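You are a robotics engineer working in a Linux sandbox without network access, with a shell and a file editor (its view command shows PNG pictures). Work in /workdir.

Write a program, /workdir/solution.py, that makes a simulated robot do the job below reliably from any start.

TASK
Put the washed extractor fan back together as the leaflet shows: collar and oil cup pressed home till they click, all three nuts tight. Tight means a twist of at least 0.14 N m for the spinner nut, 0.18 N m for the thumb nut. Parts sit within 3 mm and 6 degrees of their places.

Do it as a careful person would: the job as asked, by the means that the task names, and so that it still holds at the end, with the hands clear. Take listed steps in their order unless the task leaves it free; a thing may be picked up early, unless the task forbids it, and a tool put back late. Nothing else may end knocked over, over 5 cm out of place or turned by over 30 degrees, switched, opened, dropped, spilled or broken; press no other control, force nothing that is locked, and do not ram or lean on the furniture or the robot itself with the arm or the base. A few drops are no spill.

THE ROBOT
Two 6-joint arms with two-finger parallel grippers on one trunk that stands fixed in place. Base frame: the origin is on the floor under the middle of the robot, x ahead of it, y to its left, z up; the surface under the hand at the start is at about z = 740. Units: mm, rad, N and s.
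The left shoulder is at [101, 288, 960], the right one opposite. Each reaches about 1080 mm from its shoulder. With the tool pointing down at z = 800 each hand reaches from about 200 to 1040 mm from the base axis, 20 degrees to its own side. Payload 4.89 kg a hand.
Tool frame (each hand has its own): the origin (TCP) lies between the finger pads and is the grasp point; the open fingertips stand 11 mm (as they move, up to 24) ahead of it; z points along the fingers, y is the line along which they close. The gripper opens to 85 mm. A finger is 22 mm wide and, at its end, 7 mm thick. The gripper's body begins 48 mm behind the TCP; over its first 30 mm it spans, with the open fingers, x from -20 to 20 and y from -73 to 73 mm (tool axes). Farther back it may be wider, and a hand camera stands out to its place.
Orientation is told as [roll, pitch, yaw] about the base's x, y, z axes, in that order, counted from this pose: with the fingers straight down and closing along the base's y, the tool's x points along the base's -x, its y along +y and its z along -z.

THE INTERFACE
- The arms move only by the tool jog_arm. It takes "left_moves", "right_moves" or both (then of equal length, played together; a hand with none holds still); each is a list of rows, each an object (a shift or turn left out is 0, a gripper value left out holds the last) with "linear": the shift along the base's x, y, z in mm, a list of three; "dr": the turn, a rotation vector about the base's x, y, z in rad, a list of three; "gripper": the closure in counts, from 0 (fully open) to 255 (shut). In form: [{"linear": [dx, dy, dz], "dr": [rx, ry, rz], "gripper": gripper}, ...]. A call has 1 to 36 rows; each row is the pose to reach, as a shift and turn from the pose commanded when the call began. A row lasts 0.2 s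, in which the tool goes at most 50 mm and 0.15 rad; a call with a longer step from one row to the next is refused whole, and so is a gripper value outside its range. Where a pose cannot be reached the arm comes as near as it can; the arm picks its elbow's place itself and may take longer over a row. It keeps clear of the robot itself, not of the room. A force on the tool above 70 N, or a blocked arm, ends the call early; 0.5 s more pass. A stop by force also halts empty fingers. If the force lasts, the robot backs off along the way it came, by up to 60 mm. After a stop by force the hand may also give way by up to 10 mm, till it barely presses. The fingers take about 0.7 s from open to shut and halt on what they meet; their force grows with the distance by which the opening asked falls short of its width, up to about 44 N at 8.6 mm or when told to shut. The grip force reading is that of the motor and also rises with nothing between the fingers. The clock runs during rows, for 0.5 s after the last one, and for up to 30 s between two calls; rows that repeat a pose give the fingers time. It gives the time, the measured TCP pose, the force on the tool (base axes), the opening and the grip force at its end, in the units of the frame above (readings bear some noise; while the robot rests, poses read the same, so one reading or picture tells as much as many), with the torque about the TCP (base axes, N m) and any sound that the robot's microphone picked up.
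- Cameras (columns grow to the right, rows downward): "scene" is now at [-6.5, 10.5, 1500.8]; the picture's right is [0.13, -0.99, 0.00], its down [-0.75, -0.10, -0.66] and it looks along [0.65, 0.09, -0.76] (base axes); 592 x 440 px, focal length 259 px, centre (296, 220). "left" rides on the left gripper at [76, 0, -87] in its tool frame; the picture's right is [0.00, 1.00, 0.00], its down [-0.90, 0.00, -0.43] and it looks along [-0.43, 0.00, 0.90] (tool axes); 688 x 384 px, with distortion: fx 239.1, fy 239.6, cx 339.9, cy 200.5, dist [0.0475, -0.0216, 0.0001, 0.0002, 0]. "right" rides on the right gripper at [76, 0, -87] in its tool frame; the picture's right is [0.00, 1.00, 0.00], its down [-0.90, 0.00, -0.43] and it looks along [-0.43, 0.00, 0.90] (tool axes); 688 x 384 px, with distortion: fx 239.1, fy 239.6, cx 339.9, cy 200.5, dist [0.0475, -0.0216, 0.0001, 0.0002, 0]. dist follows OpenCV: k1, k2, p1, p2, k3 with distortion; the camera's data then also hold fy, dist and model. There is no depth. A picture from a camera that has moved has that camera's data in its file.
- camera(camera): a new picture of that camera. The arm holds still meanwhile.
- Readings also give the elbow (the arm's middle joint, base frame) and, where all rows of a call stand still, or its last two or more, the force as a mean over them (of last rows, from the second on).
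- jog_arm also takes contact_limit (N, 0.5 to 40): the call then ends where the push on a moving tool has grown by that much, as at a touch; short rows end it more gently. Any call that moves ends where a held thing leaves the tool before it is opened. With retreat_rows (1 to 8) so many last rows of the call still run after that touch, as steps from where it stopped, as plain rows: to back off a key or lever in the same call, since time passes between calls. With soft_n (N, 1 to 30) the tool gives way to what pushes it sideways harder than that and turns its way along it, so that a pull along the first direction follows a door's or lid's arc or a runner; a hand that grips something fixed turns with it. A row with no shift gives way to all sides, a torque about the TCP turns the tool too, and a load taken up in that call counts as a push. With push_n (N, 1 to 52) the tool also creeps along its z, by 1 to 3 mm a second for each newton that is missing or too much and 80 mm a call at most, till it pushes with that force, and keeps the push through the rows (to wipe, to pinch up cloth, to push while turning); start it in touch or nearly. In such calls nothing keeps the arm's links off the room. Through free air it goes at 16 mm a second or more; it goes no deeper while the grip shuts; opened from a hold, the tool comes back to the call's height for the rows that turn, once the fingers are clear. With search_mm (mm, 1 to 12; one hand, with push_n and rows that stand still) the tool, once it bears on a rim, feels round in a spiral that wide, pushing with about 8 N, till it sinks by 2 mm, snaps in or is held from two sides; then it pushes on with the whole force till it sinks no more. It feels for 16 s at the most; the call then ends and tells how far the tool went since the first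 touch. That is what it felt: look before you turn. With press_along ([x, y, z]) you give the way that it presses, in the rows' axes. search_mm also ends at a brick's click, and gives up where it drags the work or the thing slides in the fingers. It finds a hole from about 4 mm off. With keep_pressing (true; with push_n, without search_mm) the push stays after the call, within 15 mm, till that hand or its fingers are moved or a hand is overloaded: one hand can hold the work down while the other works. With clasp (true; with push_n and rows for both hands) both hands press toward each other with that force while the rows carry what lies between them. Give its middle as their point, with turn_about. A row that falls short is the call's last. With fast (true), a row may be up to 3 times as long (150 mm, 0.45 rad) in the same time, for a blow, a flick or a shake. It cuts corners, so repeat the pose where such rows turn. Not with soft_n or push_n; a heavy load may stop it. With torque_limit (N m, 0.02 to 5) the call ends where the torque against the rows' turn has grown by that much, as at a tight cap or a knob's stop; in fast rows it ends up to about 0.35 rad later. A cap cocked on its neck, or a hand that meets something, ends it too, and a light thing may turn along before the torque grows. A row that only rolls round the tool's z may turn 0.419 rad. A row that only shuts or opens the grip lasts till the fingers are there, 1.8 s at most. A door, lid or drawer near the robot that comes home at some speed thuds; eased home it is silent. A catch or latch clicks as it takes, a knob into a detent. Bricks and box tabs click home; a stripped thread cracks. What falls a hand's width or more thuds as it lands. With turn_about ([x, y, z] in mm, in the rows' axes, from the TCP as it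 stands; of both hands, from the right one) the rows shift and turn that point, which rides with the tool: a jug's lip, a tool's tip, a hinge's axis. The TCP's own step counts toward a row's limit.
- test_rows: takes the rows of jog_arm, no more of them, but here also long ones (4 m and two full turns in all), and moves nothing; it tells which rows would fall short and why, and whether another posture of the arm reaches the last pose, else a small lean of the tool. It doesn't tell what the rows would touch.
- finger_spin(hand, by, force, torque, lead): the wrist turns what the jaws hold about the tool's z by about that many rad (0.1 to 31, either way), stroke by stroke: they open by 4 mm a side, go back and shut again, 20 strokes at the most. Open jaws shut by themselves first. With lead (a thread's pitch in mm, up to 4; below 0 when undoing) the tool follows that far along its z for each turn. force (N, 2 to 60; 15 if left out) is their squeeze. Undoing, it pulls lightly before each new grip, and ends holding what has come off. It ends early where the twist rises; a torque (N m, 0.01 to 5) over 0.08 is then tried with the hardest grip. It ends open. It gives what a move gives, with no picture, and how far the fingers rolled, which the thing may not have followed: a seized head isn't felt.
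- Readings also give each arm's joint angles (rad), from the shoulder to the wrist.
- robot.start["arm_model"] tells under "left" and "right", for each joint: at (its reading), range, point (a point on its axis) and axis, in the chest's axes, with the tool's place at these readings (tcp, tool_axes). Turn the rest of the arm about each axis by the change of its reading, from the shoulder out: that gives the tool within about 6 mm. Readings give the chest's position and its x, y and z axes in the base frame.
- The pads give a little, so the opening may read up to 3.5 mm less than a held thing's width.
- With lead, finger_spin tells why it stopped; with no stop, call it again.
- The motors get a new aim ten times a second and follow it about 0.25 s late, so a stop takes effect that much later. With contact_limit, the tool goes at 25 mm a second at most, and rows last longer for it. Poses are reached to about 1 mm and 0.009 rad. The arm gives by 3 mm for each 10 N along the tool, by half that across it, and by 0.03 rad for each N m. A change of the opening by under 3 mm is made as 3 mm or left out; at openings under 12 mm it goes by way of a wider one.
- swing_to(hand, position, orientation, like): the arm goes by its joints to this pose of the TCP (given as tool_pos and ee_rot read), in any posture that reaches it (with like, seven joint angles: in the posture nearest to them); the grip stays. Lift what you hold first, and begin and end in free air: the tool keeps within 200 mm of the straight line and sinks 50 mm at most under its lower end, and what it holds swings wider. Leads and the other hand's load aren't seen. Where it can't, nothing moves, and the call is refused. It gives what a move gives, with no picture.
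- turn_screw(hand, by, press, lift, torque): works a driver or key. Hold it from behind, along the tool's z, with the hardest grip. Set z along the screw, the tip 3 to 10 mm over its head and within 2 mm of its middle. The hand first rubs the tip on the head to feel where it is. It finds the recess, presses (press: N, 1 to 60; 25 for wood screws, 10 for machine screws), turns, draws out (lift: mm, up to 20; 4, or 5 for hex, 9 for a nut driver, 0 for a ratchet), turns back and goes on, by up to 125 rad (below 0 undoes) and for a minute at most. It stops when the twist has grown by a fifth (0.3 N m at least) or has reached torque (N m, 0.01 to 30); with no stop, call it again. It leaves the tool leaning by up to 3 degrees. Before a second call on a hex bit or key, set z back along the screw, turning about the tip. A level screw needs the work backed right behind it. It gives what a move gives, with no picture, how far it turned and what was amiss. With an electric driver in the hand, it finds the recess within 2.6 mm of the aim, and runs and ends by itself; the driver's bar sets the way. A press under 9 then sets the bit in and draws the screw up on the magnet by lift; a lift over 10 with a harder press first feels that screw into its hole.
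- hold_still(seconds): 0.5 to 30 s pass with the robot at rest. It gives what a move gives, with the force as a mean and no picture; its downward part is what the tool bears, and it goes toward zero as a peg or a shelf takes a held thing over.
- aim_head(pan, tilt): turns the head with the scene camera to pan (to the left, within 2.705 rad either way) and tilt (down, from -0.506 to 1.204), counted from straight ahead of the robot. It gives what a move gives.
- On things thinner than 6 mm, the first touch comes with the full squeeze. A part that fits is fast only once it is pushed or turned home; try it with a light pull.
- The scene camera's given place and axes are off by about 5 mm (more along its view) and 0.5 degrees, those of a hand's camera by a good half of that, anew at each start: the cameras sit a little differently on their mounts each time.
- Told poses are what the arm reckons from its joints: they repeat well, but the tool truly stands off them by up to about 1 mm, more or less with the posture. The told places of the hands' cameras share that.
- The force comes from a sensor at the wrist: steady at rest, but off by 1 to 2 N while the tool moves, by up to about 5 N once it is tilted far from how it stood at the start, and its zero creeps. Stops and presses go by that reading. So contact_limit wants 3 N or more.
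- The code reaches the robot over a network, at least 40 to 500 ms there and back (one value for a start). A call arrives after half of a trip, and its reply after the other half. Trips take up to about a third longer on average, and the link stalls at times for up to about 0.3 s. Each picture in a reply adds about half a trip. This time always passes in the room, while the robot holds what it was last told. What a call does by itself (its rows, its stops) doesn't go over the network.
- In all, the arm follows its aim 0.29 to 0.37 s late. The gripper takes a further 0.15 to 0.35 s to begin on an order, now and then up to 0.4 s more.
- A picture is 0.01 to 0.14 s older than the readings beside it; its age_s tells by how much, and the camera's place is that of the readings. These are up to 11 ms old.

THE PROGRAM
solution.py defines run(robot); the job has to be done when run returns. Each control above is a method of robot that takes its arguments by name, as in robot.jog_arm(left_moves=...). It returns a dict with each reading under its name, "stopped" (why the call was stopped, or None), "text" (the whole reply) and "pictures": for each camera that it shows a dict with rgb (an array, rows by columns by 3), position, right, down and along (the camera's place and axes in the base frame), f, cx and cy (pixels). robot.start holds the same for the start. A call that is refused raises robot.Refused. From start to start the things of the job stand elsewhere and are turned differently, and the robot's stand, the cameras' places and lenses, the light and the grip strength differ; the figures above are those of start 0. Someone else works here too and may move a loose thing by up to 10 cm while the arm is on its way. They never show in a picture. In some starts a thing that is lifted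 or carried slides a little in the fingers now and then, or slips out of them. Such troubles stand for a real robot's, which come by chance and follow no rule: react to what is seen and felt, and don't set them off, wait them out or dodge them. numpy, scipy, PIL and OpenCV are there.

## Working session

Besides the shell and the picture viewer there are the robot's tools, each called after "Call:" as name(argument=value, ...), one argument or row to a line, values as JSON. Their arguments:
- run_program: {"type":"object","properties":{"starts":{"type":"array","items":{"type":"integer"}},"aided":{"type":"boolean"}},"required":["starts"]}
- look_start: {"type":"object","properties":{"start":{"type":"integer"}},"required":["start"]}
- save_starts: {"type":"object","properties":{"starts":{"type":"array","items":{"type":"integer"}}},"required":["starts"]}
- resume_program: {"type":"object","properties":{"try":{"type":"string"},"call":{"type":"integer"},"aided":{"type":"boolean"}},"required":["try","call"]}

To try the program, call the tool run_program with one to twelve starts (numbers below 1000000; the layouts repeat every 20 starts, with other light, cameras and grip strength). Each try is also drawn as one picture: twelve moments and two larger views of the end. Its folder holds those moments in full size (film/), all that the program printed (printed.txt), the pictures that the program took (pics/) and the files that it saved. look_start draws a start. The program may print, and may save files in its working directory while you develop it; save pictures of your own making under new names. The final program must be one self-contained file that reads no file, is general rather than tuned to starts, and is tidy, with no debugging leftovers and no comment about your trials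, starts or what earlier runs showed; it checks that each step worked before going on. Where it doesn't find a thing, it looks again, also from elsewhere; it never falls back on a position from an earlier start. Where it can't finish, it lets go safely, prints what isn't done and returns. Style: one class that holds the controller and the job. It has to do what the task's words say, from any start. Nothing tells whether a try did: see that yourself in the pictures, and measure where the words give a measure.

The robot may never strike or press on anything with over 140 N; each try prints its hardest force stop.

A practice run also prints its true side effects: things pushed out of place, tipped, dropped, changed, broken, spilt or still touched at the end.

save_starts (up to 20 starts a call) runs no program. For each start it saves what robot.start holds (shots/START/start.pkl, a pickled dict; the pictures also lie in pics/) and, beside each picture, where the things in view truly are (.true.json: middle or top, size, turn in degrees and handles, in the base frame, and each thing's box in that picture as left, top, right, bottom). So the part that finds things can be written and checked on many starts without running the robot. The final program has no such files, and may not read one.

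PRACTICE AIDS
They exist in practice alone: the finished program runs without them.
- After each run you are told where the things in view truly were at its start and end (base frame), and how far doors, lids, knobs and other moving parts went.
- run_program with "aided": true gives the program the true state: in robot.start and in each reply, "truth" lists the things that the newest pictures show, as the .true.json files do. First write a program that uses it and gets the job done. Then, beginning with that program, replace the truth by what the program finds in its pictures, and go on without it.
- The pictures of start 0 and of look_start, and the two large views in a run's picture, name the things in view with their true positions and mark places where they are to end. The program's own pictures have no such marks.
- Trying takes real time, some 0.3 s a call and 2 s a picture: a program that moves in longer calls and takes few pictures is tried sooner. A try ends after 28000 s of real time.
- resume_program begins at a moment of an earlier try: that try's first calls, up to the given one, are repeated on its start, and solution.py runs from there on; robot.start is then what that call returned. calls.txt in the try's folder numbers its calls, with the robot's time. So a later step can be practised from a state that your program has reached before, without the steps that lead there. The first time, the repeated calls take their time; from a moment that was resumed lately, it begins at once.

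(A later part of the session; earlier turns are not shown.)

View /tmp/a.png

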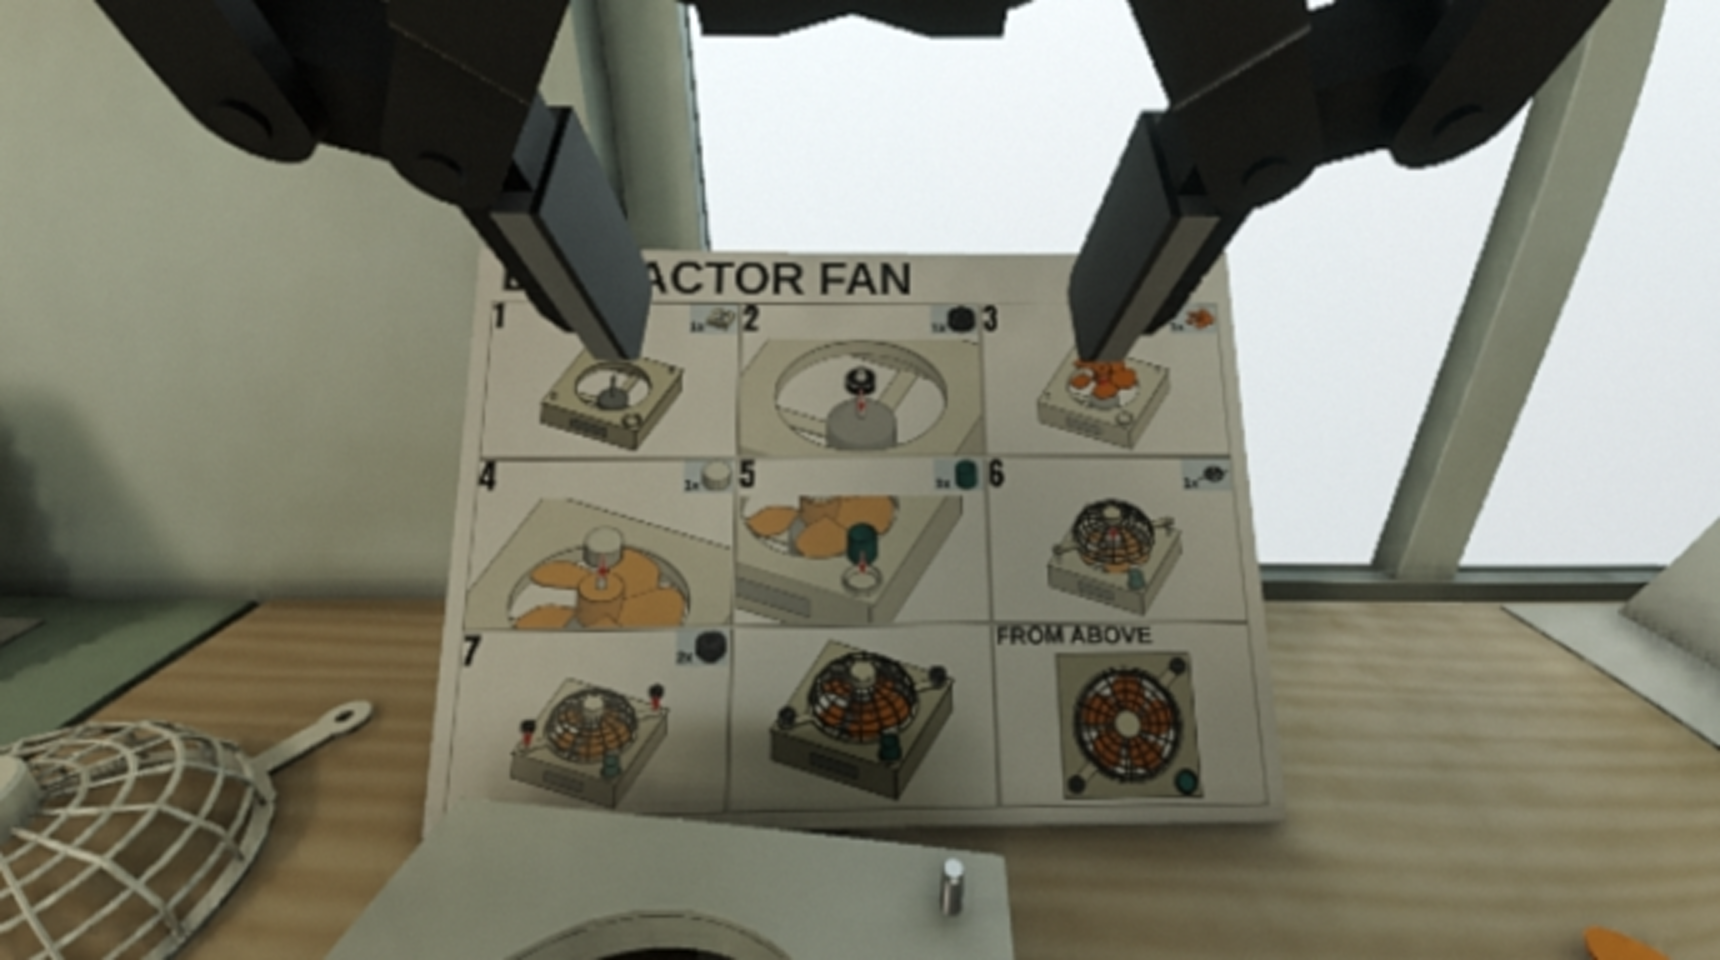

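View /tmp/b.png

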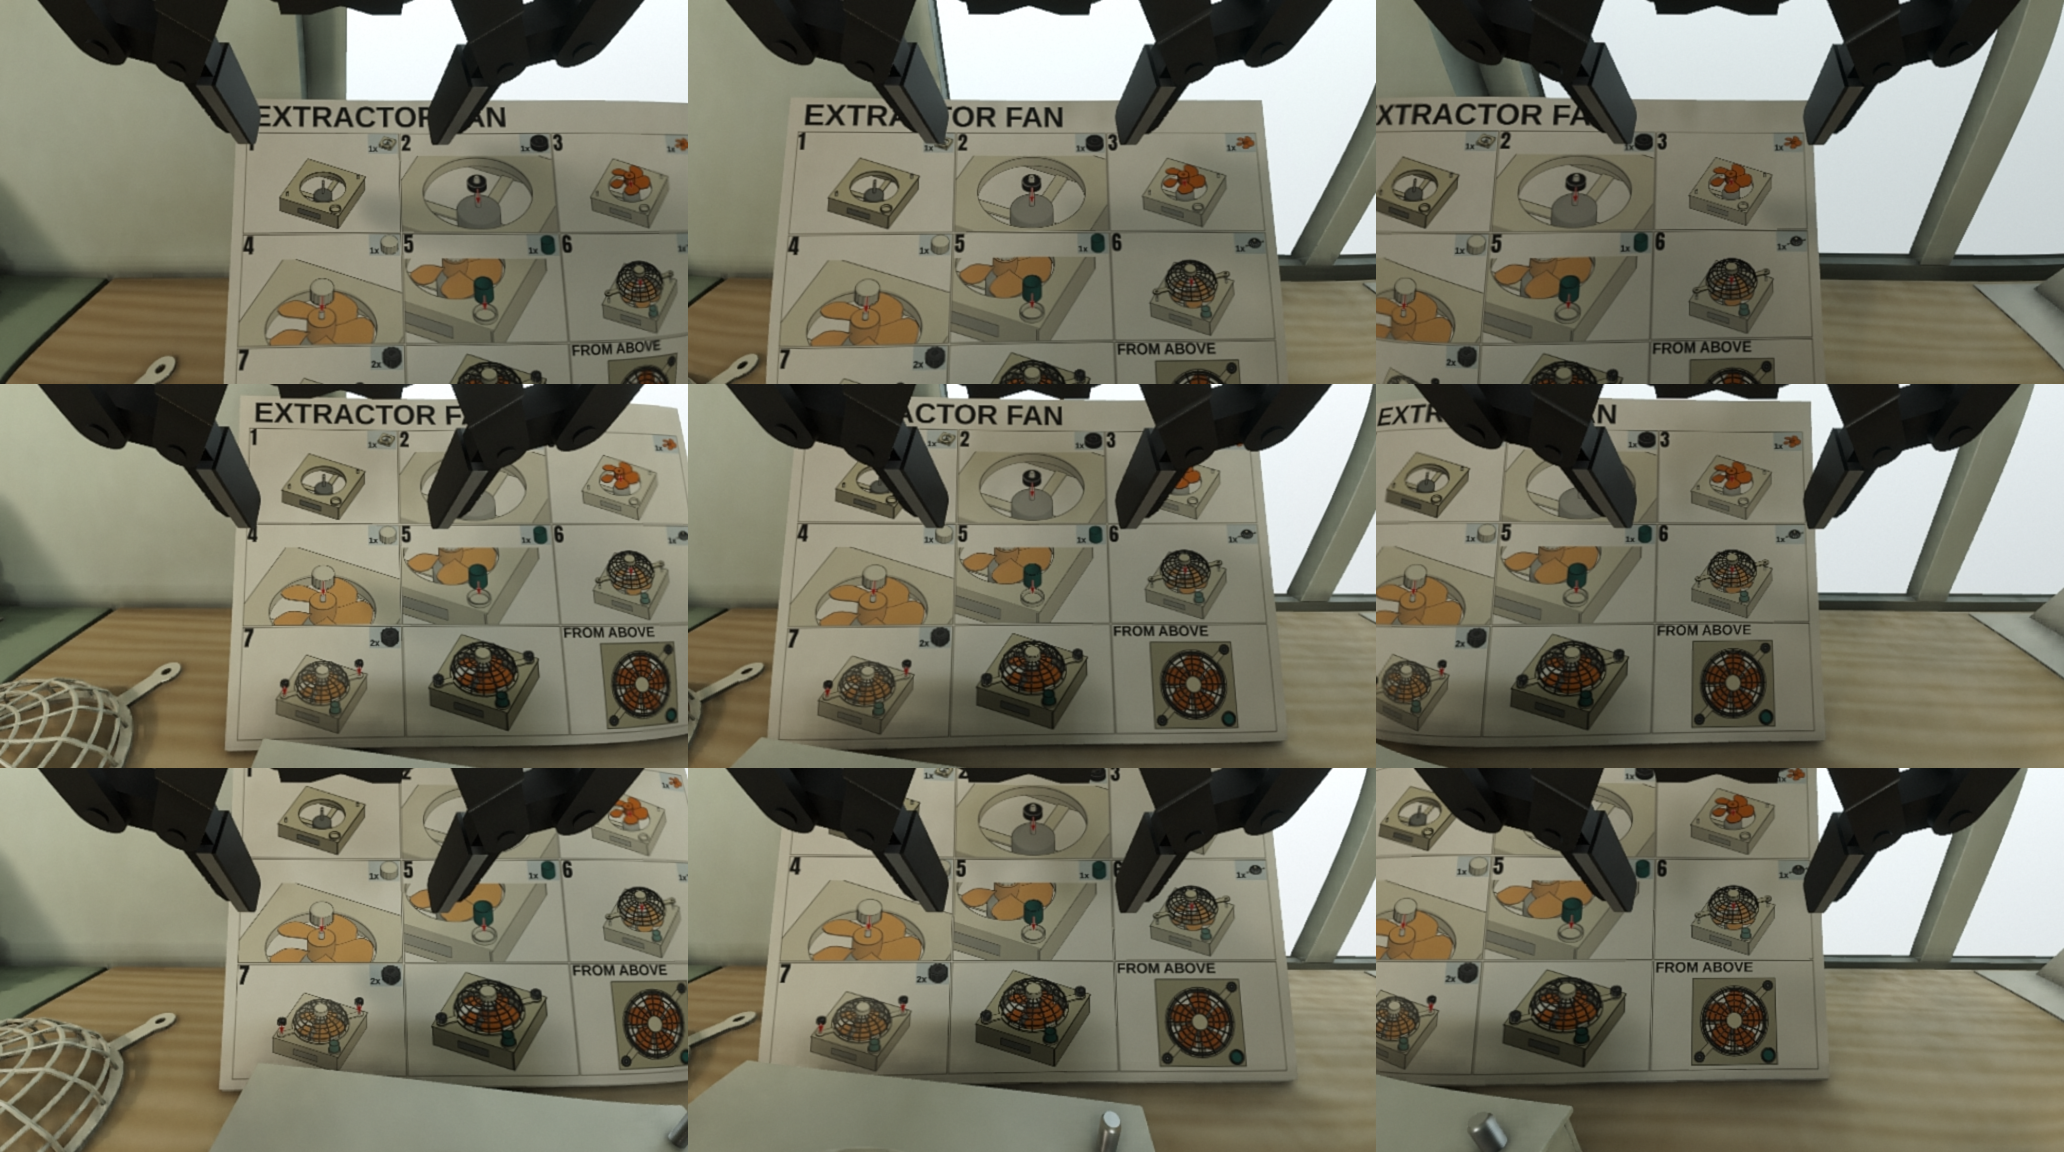

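```bash
cd /workdir/runs/002_start0; python3 -c "
import cv2,numpy as np
ims=[cv2.resize(cv2.imread(f'{n}.png')[::-1,::-1],None,fx=1.4,fy=1.4,interpolation=cv2.INTER_CUBIC) for n in ['frame','frame2','prop','prop2','guard','guard2']]
cv2.imwrite('/tmp/a.png',np.vstack([np.hstack(ims[i*2:i*2+2]) for i in range(3)]))
ims=[cv2.resize(cv2.imread(f'{n}.png')[::-1,::-1][90:290,230:470],None,fx=3.5,fy=3.5,interpolation=cv2.INTER_CUBIC) for n in ['collar','spin','cup','thumb']]
cv2.imwrite('/tmp/b.png',np.vstack([np.hstack(ims[i*2:i*2+2]) for i in range(2)]))
"
```

```text
(no output)
```

View /tmp/a.png

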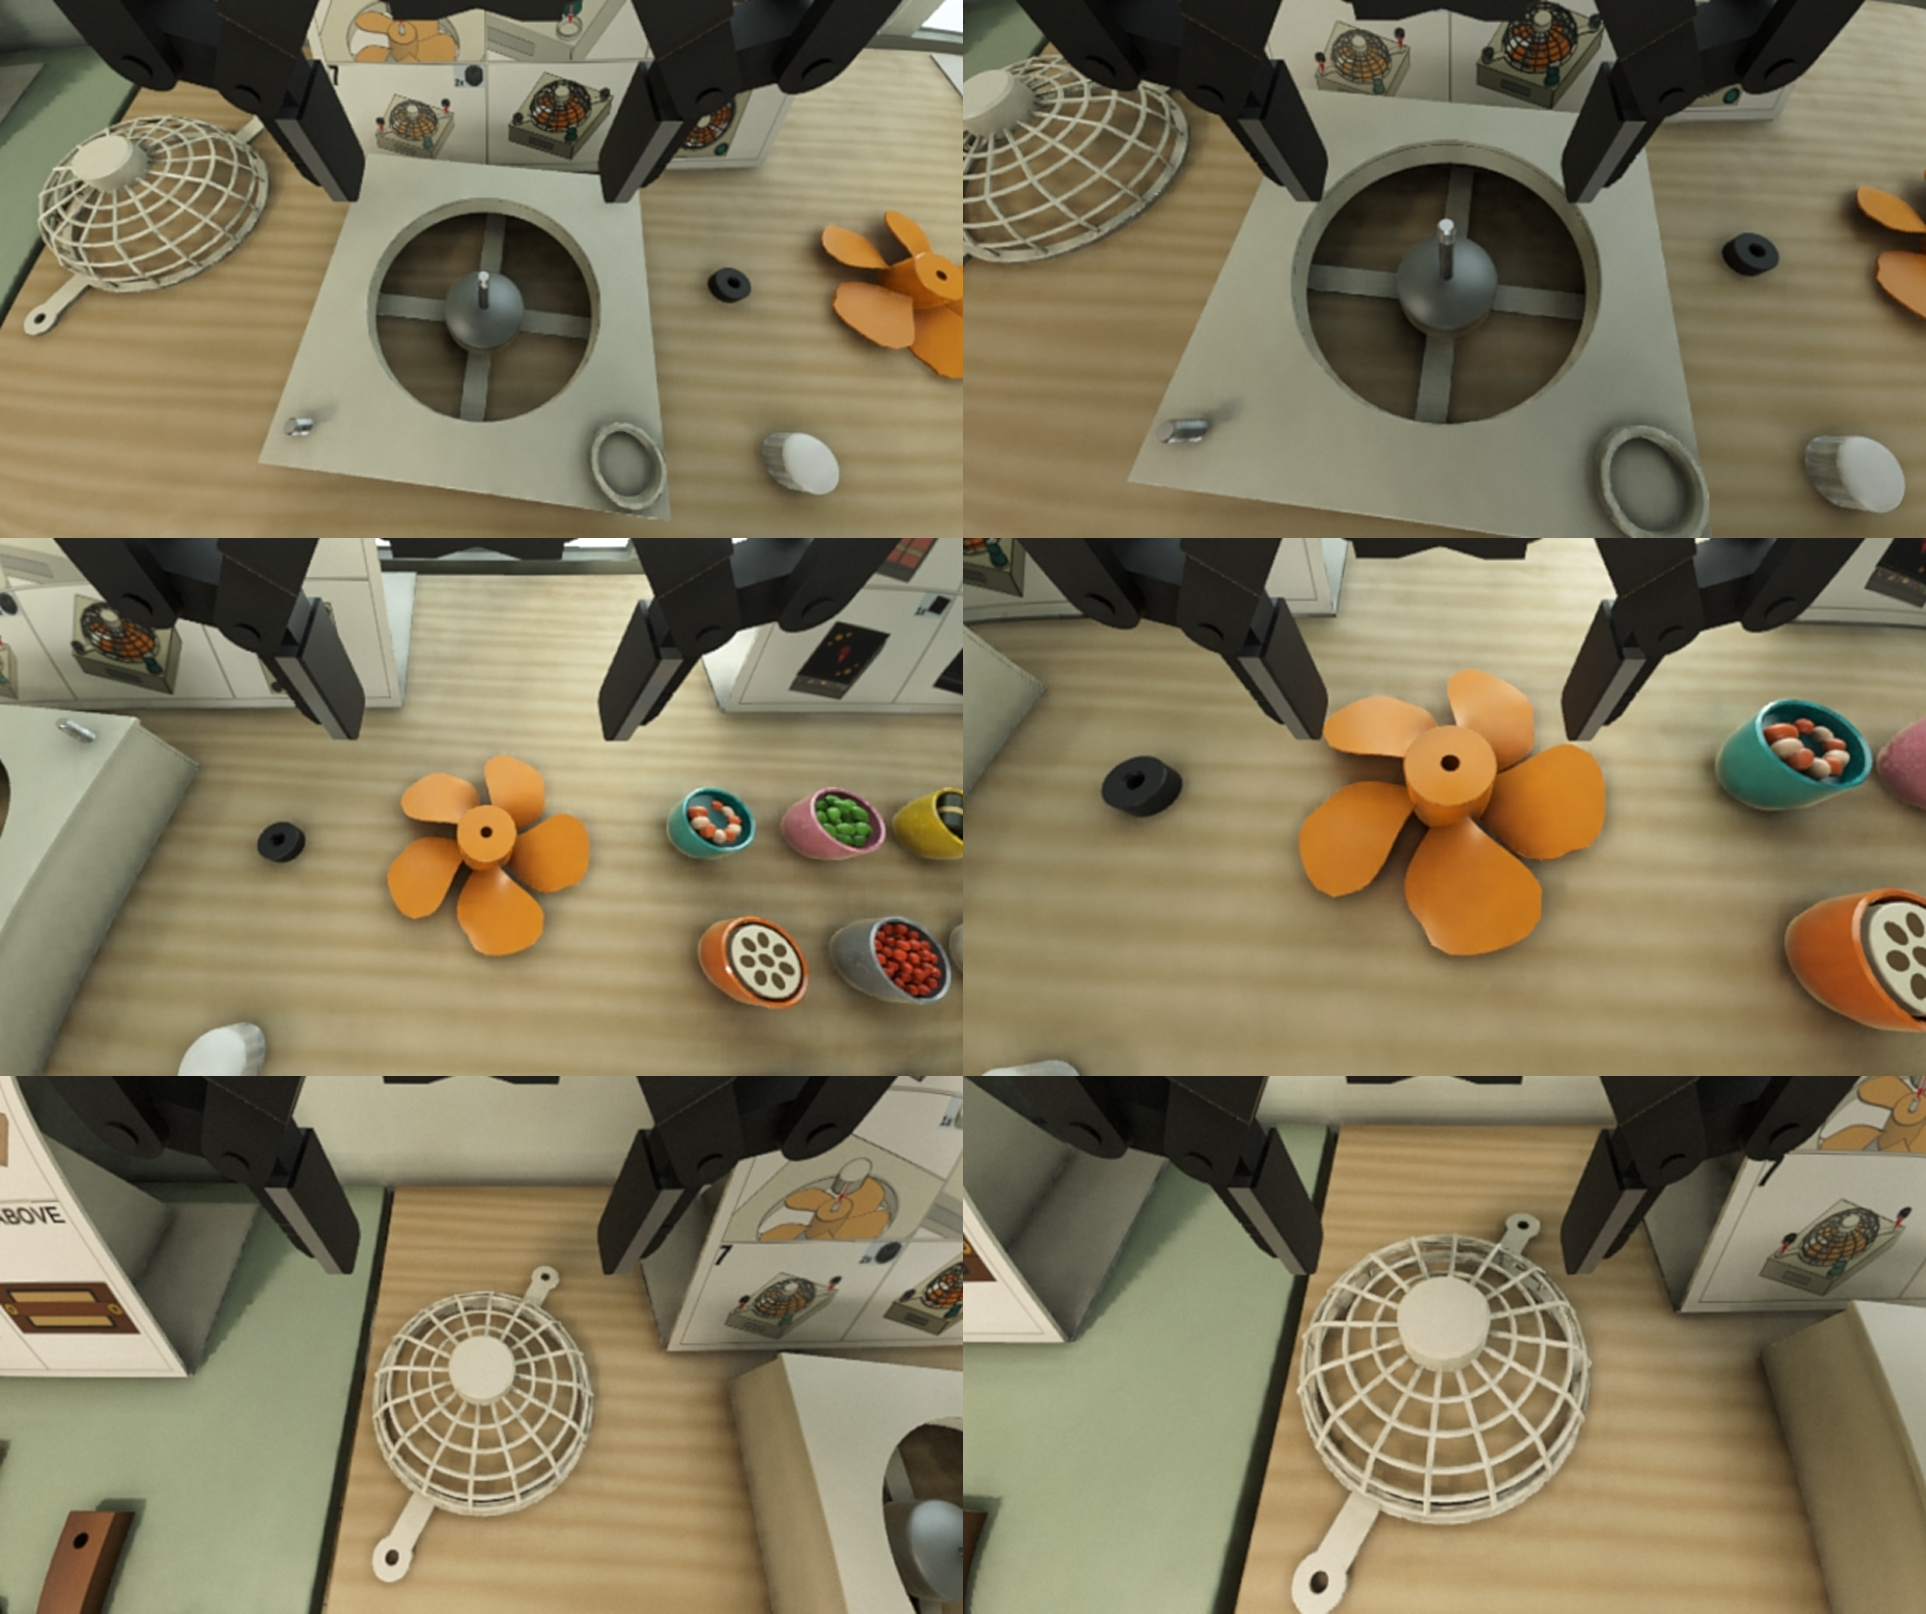

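View /tmp/b.png

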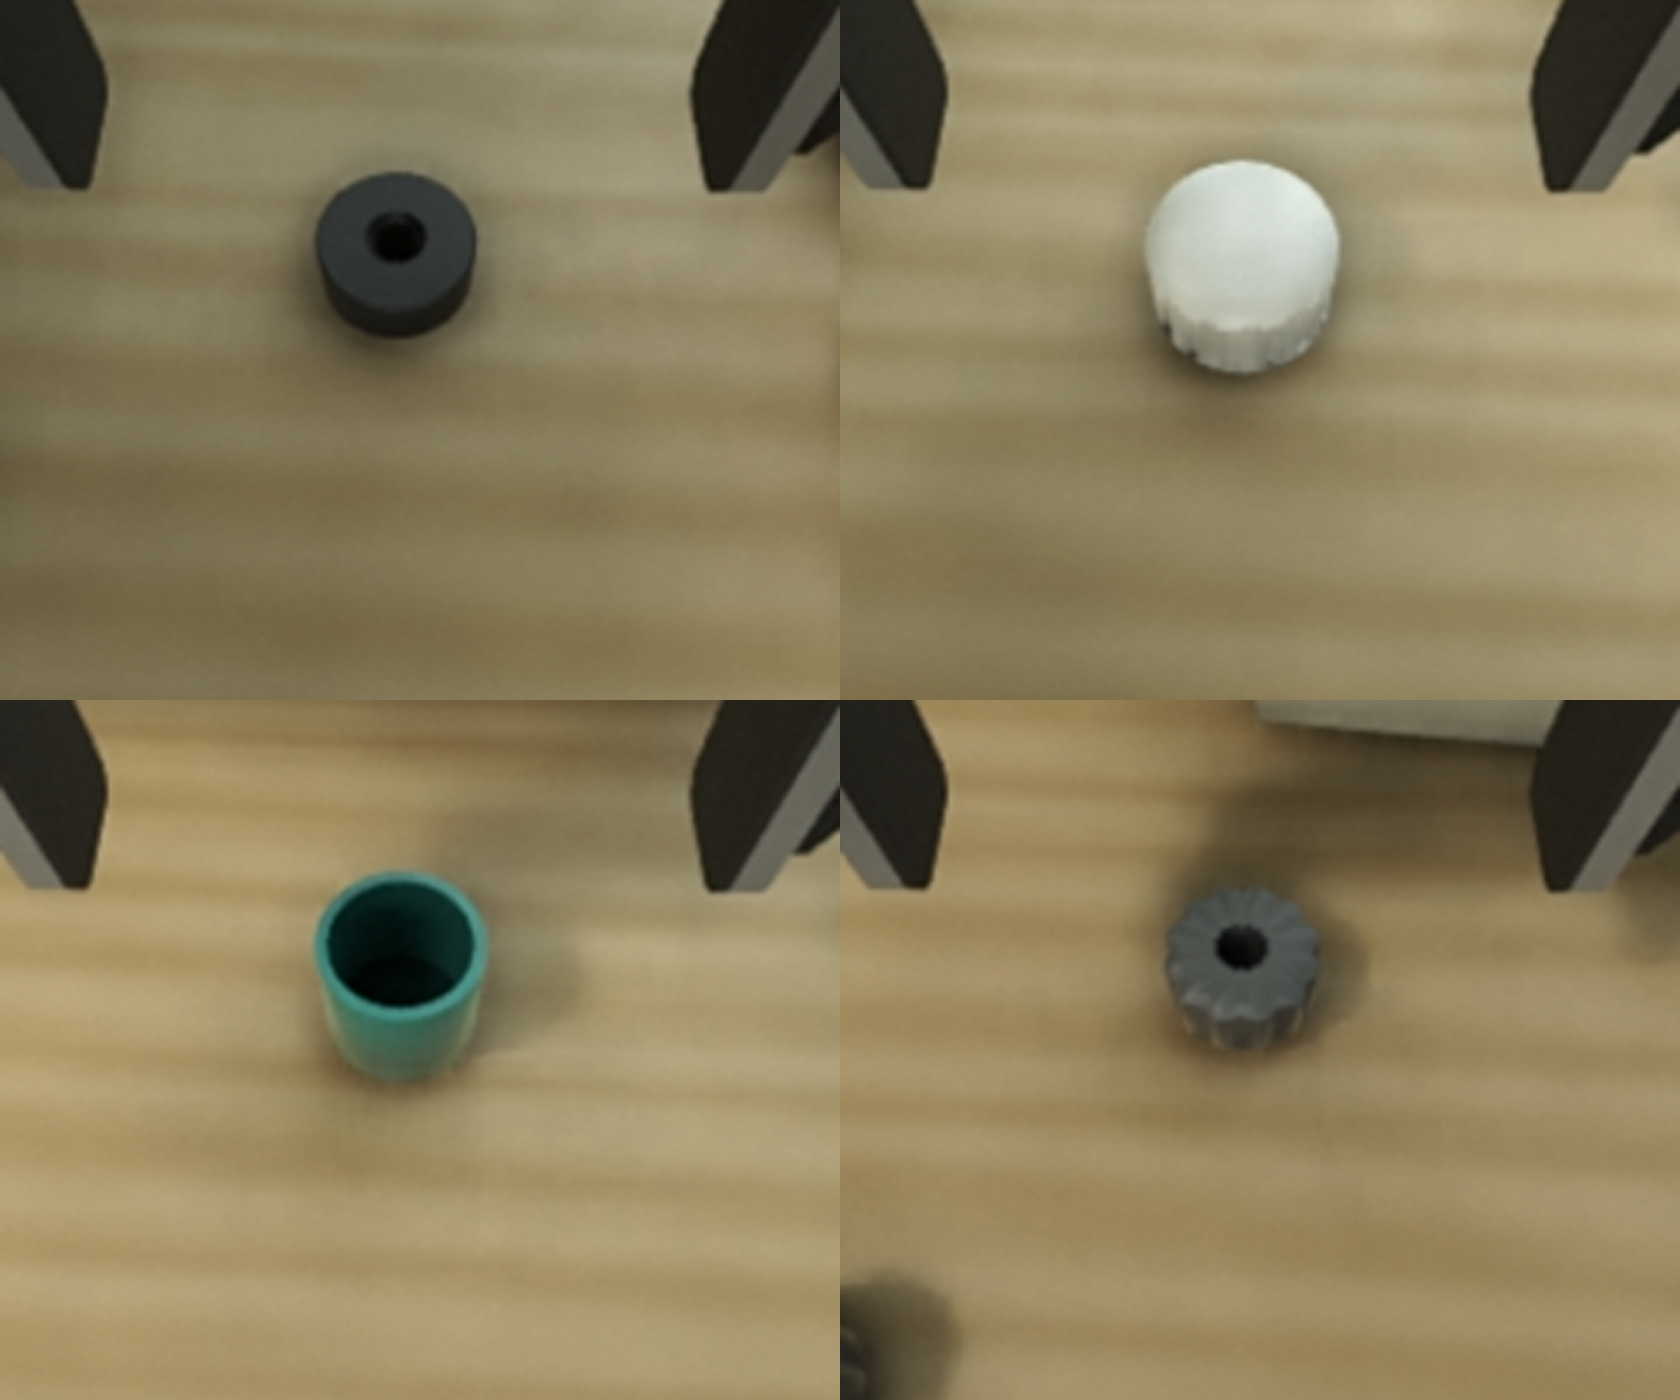

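View /workdir/runs/002_start0/film.png

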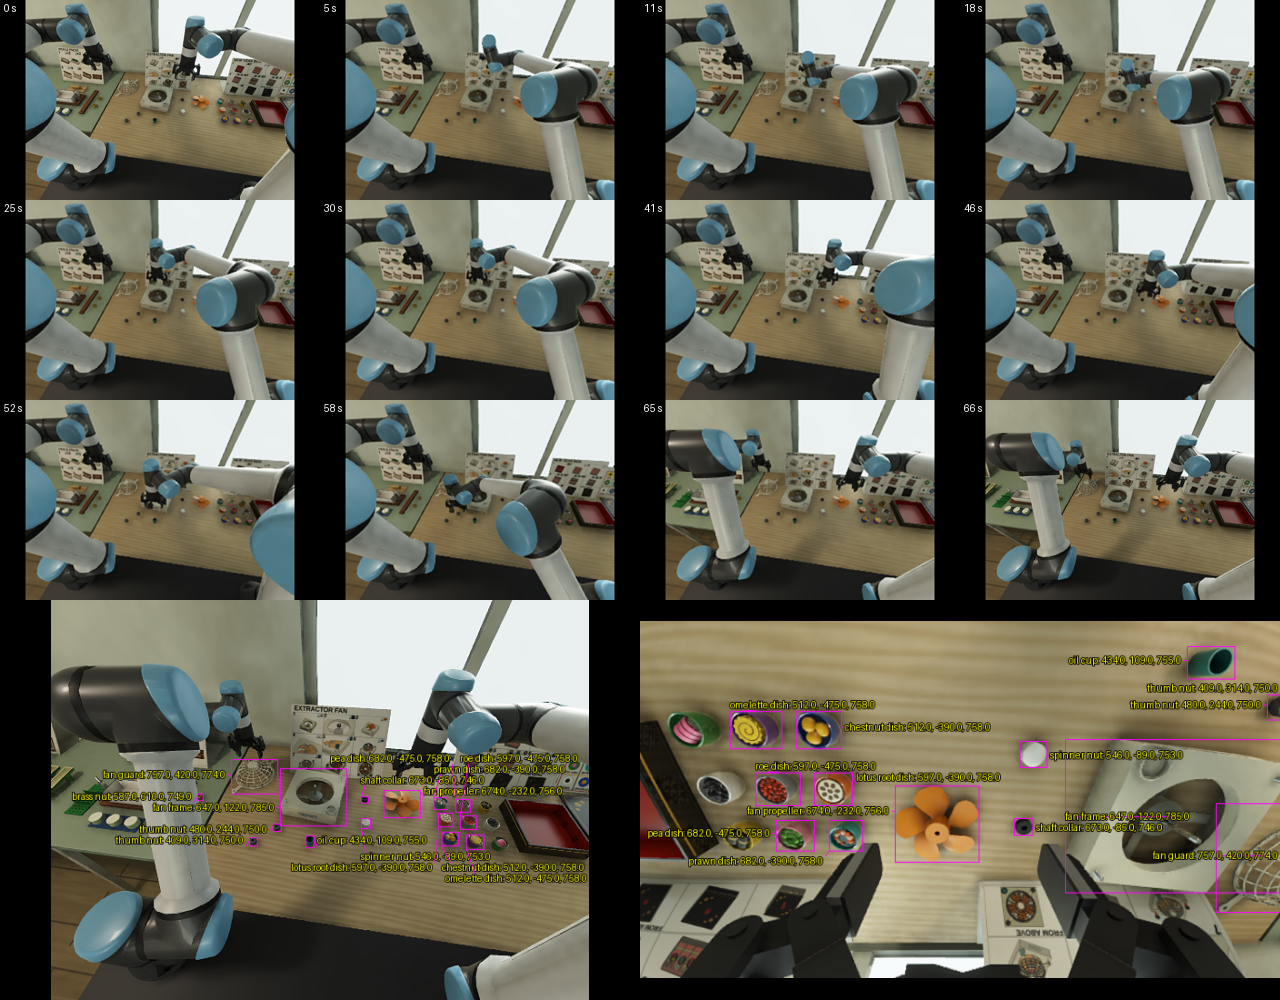

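```bash
cd /workdir; python3 -c "
import json,glob,pickle,collections
S=collections.defaultdict(set)
for s in range(20):
    seen={}
    for c in ['scene','left','right']:
        for t in json.load(open(f'shots/{s}/pics/000_{c}.true.json'))['things']:
            S[t['name']].add((tuple(t['size']),t['tilt'],tuple(t['foot_top_z']),tuple(k for k in t if k not in ('name','centre','size','yaw','tilt','foot_top_z','box'))))
    for c in ['scene','left','right']:
        j=json.load(open(f'shots/{s}/pics/000_{c}.json')); print(s,c,j['f'],j['cx'],j['cy'],j.get('dist'),end=' | ')
    print()
for k,v in S.items(): print(k,v)
"
python3 -c "
import cv2,numpy as np
for k in range(2):
    ims=[cv2.imread(f'/workdir/shots/{s}/pics/000_right.png')[::-1,::-1] for s in range(k*10,k*10+10)]+[np.zeros((384,688,3),np.uint8)]*2
    cv2.imwrite(f'/tmp/m{k}.png',np.vstack([np.hstack(ims[i*3:i*3+3]) for i in range(4)]))
"; cat runs/002_start0/calls.txt | head -8
```

```text
0 scene 259.2 296.0 220.0 None | 0 left 239.1 339.9 200.5 [0.0475, -0.0216, 0.0001, 0.0002, 0] | 0 right 239.1 339.9 200.5 [0.0475, -0.0216, 0.0001, 0.0002, 0] | 
1 scene 250.3 296.0 220.0 None | 1 left 239.1 339.9 200.5 [0.0475, -0.0216, 0.0001, 0.0002, 0] | 1 right 239.1 339.9 200.5 [0.0475, -0.0216, 0.0001, 0.0002, 0] | 
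2 scene 246.7 296.0 220.0 None | 2 left 239.1 339.9 200.5 [0.0475, -0.0216, 0.0001, 0.0002, 0] | 2 right 239.1 339.9 200.5 [0.0475, -0.0216, 0.0001, 0.0002, 0] | 
3 scene 244.8 296.0 220.0 None | 3 left 239.1 339.9 200.5 [0.0475, -0.0216, 0.0001, 0.0002, 0] | 3 right 239.1 339.9 200.5 [0.0475, -0.0216, 0.0001, 0.0002, 0] | 
4 scene 227.1 296.0 220.0 None | 4 left 239.1 339.9 200.5 [0.0475, -0.0216, 0.0001, 0.0002, 0] | 4 right 239.1 339.9 200.5 [0.0475, -0.0216, 0.0001, 0.0002, 0] | 
5 scene 256.7 296.0 220.0 None | 5 left 239.1 339.9 200.5 [0.0475, -0.0216, 0.0001, 0.0002, 0] | 5 right 239.1 339.9 200.5 [0.0475, -0.0216, 0.0001, 0.0002, 0] | 
6 scene 307.1 296.0 220.0 None | 6 left 239.1 339.9 200.5 [0.0475, -0.0216, 0.0001, 0.0002, 0] | 6 right 239.1 339.9 200.5 [0.0475, -0.0216, 0.0001, 0.0002, 0] | 
7 scene 271.5 296.0 220.0 None | 7 left 239.1 339.9 200.5 [0.0475, -0.0216, 0.0001, 0.0002, 0] | 7 right 239.1 339.9 200.5 [0.0475, -0.0216, 0.0001, 0.0002, 0] | 
8 scene 295.4 296.0 220.0 None | 8 left 239.1 339.9 200.5 [0.0475, -0.0216, 0.0001, 0.0002, 0] | 8 right 239.1 339.9 200.5 [0.0475, -0.0216, 0.0001, 0.0002, 0] | 
9 scene 245.3 296.0 220.0 None | 9 left 239.1 339.9 200.5 [0.0475, -0.0216, 0.0001, 0.0002, 0] | 9 right 239.1 339.9 200.5 [0.0475, -0.0216, 0.0001, 0.0002, 0] | 
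10 scene 228.0 296.0 220.0 None | 10 left 239.1 339.9 200.5 [0.0475, -0.0216, 0.0001, 0.0002, 0] | 10 right 239.1 339.9 200.5 [0.0475, -0.0216, 0.0001, 0.0002, 0] | 
11 scene 278.6 296.0 220.0 None | 11 left 239.1 339.9 200.5 [0.0475, -0.0216, 0.0001, 0.0002, 0] | 11 right 239.1 339.9 200.5 [0.0475, -0.0216, 0.0001, 0.0002, 0] | 
12 scene 251.0 296.0 220.0 None | 12 left 239.1 339.9 200.5 [0.0475, -0.0216, 0.0001, 0.0002, 0] | 12 right 239.1 339.9 200.5 [0.0475, -0.0216, 0.0001, 0.0002, 0] | 
13 scene 229.6 296.0 220.0 None | 13 left 239.1 339.9 200.5 [0.0475, -0.0216, 0.0001, 0.0002, 0] | 13 right 239.1 339.9 200.5 [0.0475, -0.0216, 0.0001, 0.0002, 0] | 
14 scene 244.2 296.0 220.0 None | 14 left 239.1 339.9 200.5 [0.0475, -0.0216, 0.0001, 0.0002, 0] | 14 right 239.1 339.9 200.5 [0.0475, -0.0216, 0.0001, 0.0002, 0] | 
15 scene 237.1 296.0 220.0 None | 15 left 239.1 339.9 200.5 [0.0475, -0.0216, 0.0001, 0.0002, 0] | 15 right 239.1 339.9 200.5 [0.0475, -0.0216, 0.0001, 0.0002, 0] | 
16 scene 225.9 296.0 220.0 None | 16 left 239.1 339.9 200.5 [0.0475, -0.0216, 0.0001, 0.0002, 0] | 16 right 239.1 339.9 200.5 [0.0475, -0.0216, 0.0001, 0.0002, 0] | 
17 scene 250.2 296.0 220.0 None | 17 left 239.1 339.9 200.5 [0.0475, -0.0216, 0.0001, 0.0002, 0] | 17 right 239.1 339.9 200.5 [0.0475, -0.0216, 0.0001, 0.0002, 0] | 
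18 scene 261.6 296.0 220.0 None | 18 left 239.1 339.9 200.5 [0.0475, -0.0216, 0.0001, 0.0002, 0] | 18 right 239.1 339.9 200.5 [0.0475, -0.0216, 0.0001, 0.0002, 0] | 
19 scene 225.9 296.0 220.0 None | 19 left 239.1 339.9 200.5 [0.0475, -0.0216, 0.0001, 0.0002, 0] | 19 right 239.1 339.9 200.5 [0.0475, -0.0216, 0.0001, 0.0002, 0] | 
fan frame {((220.0, 220.0, 89.0), 0, (740.0, 829.0), ())}
fan propeller {((145.0, 143.0, 32.0), 0, (740.0, 772.0), ())}
fan guard {((205.0, 205.0, 68.0), 0, (740.0, 808.0), ())}
shaft collar {((28.0, 28.0, 12.0), 0, (740.0, 752.0), ())}
spinner nut {((33.0, 33.0, 25.0), 0, (740.0, 765.0), ())}
oil cup {((30.0, 30.0, 30.0), 0, (740.0, 770.0), ())}
thumb nut {((27.0, 27.0, 20.0), 0, (740.0, 760.0), ())}
brass nut {((29.0, 29.0, 18.0), 0, (740.0, 758.0), ())}
leaflet {((420.0, 193.0, 265.0), 0, (740.0, 1005.0), ())}
cross bar {((250.0, 32.0, 16.0), 0, (740.0, 756.0), ())}
radish round {((46.0, 46.0, 22.0), 0, (746.0, 768.0), ())}
chestnut dish {((46.0, 46.0, 37.0), 0, (740.0, 777.0), ())}
lotus root dish {((46.0, 46.0, 37.0), 0, (740.0, 777.0), ())}
prawn dish {((46.0, 46.0, 37.0), 0, (740.0, 777.0), ())}
roe dish {((46.0, 46.0, 37.0), 0, (740.0, 777.0), ())}
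omelette dish {((46.0, 46.0, 37.0), 0, (740.0, 777.0), ())}
pea dish {((46.0, 46.0, 37.0), 0, (740.0, 777.0), ())}
1 1.9 s jog_arm
2 2.0 s camera
3 3.8 s jog_arm
4 4.0 s camera
5 5.4 s jog_arm
6 5.5 s camera
7 7.1 s jog_arm
8 7.2 s camera
```

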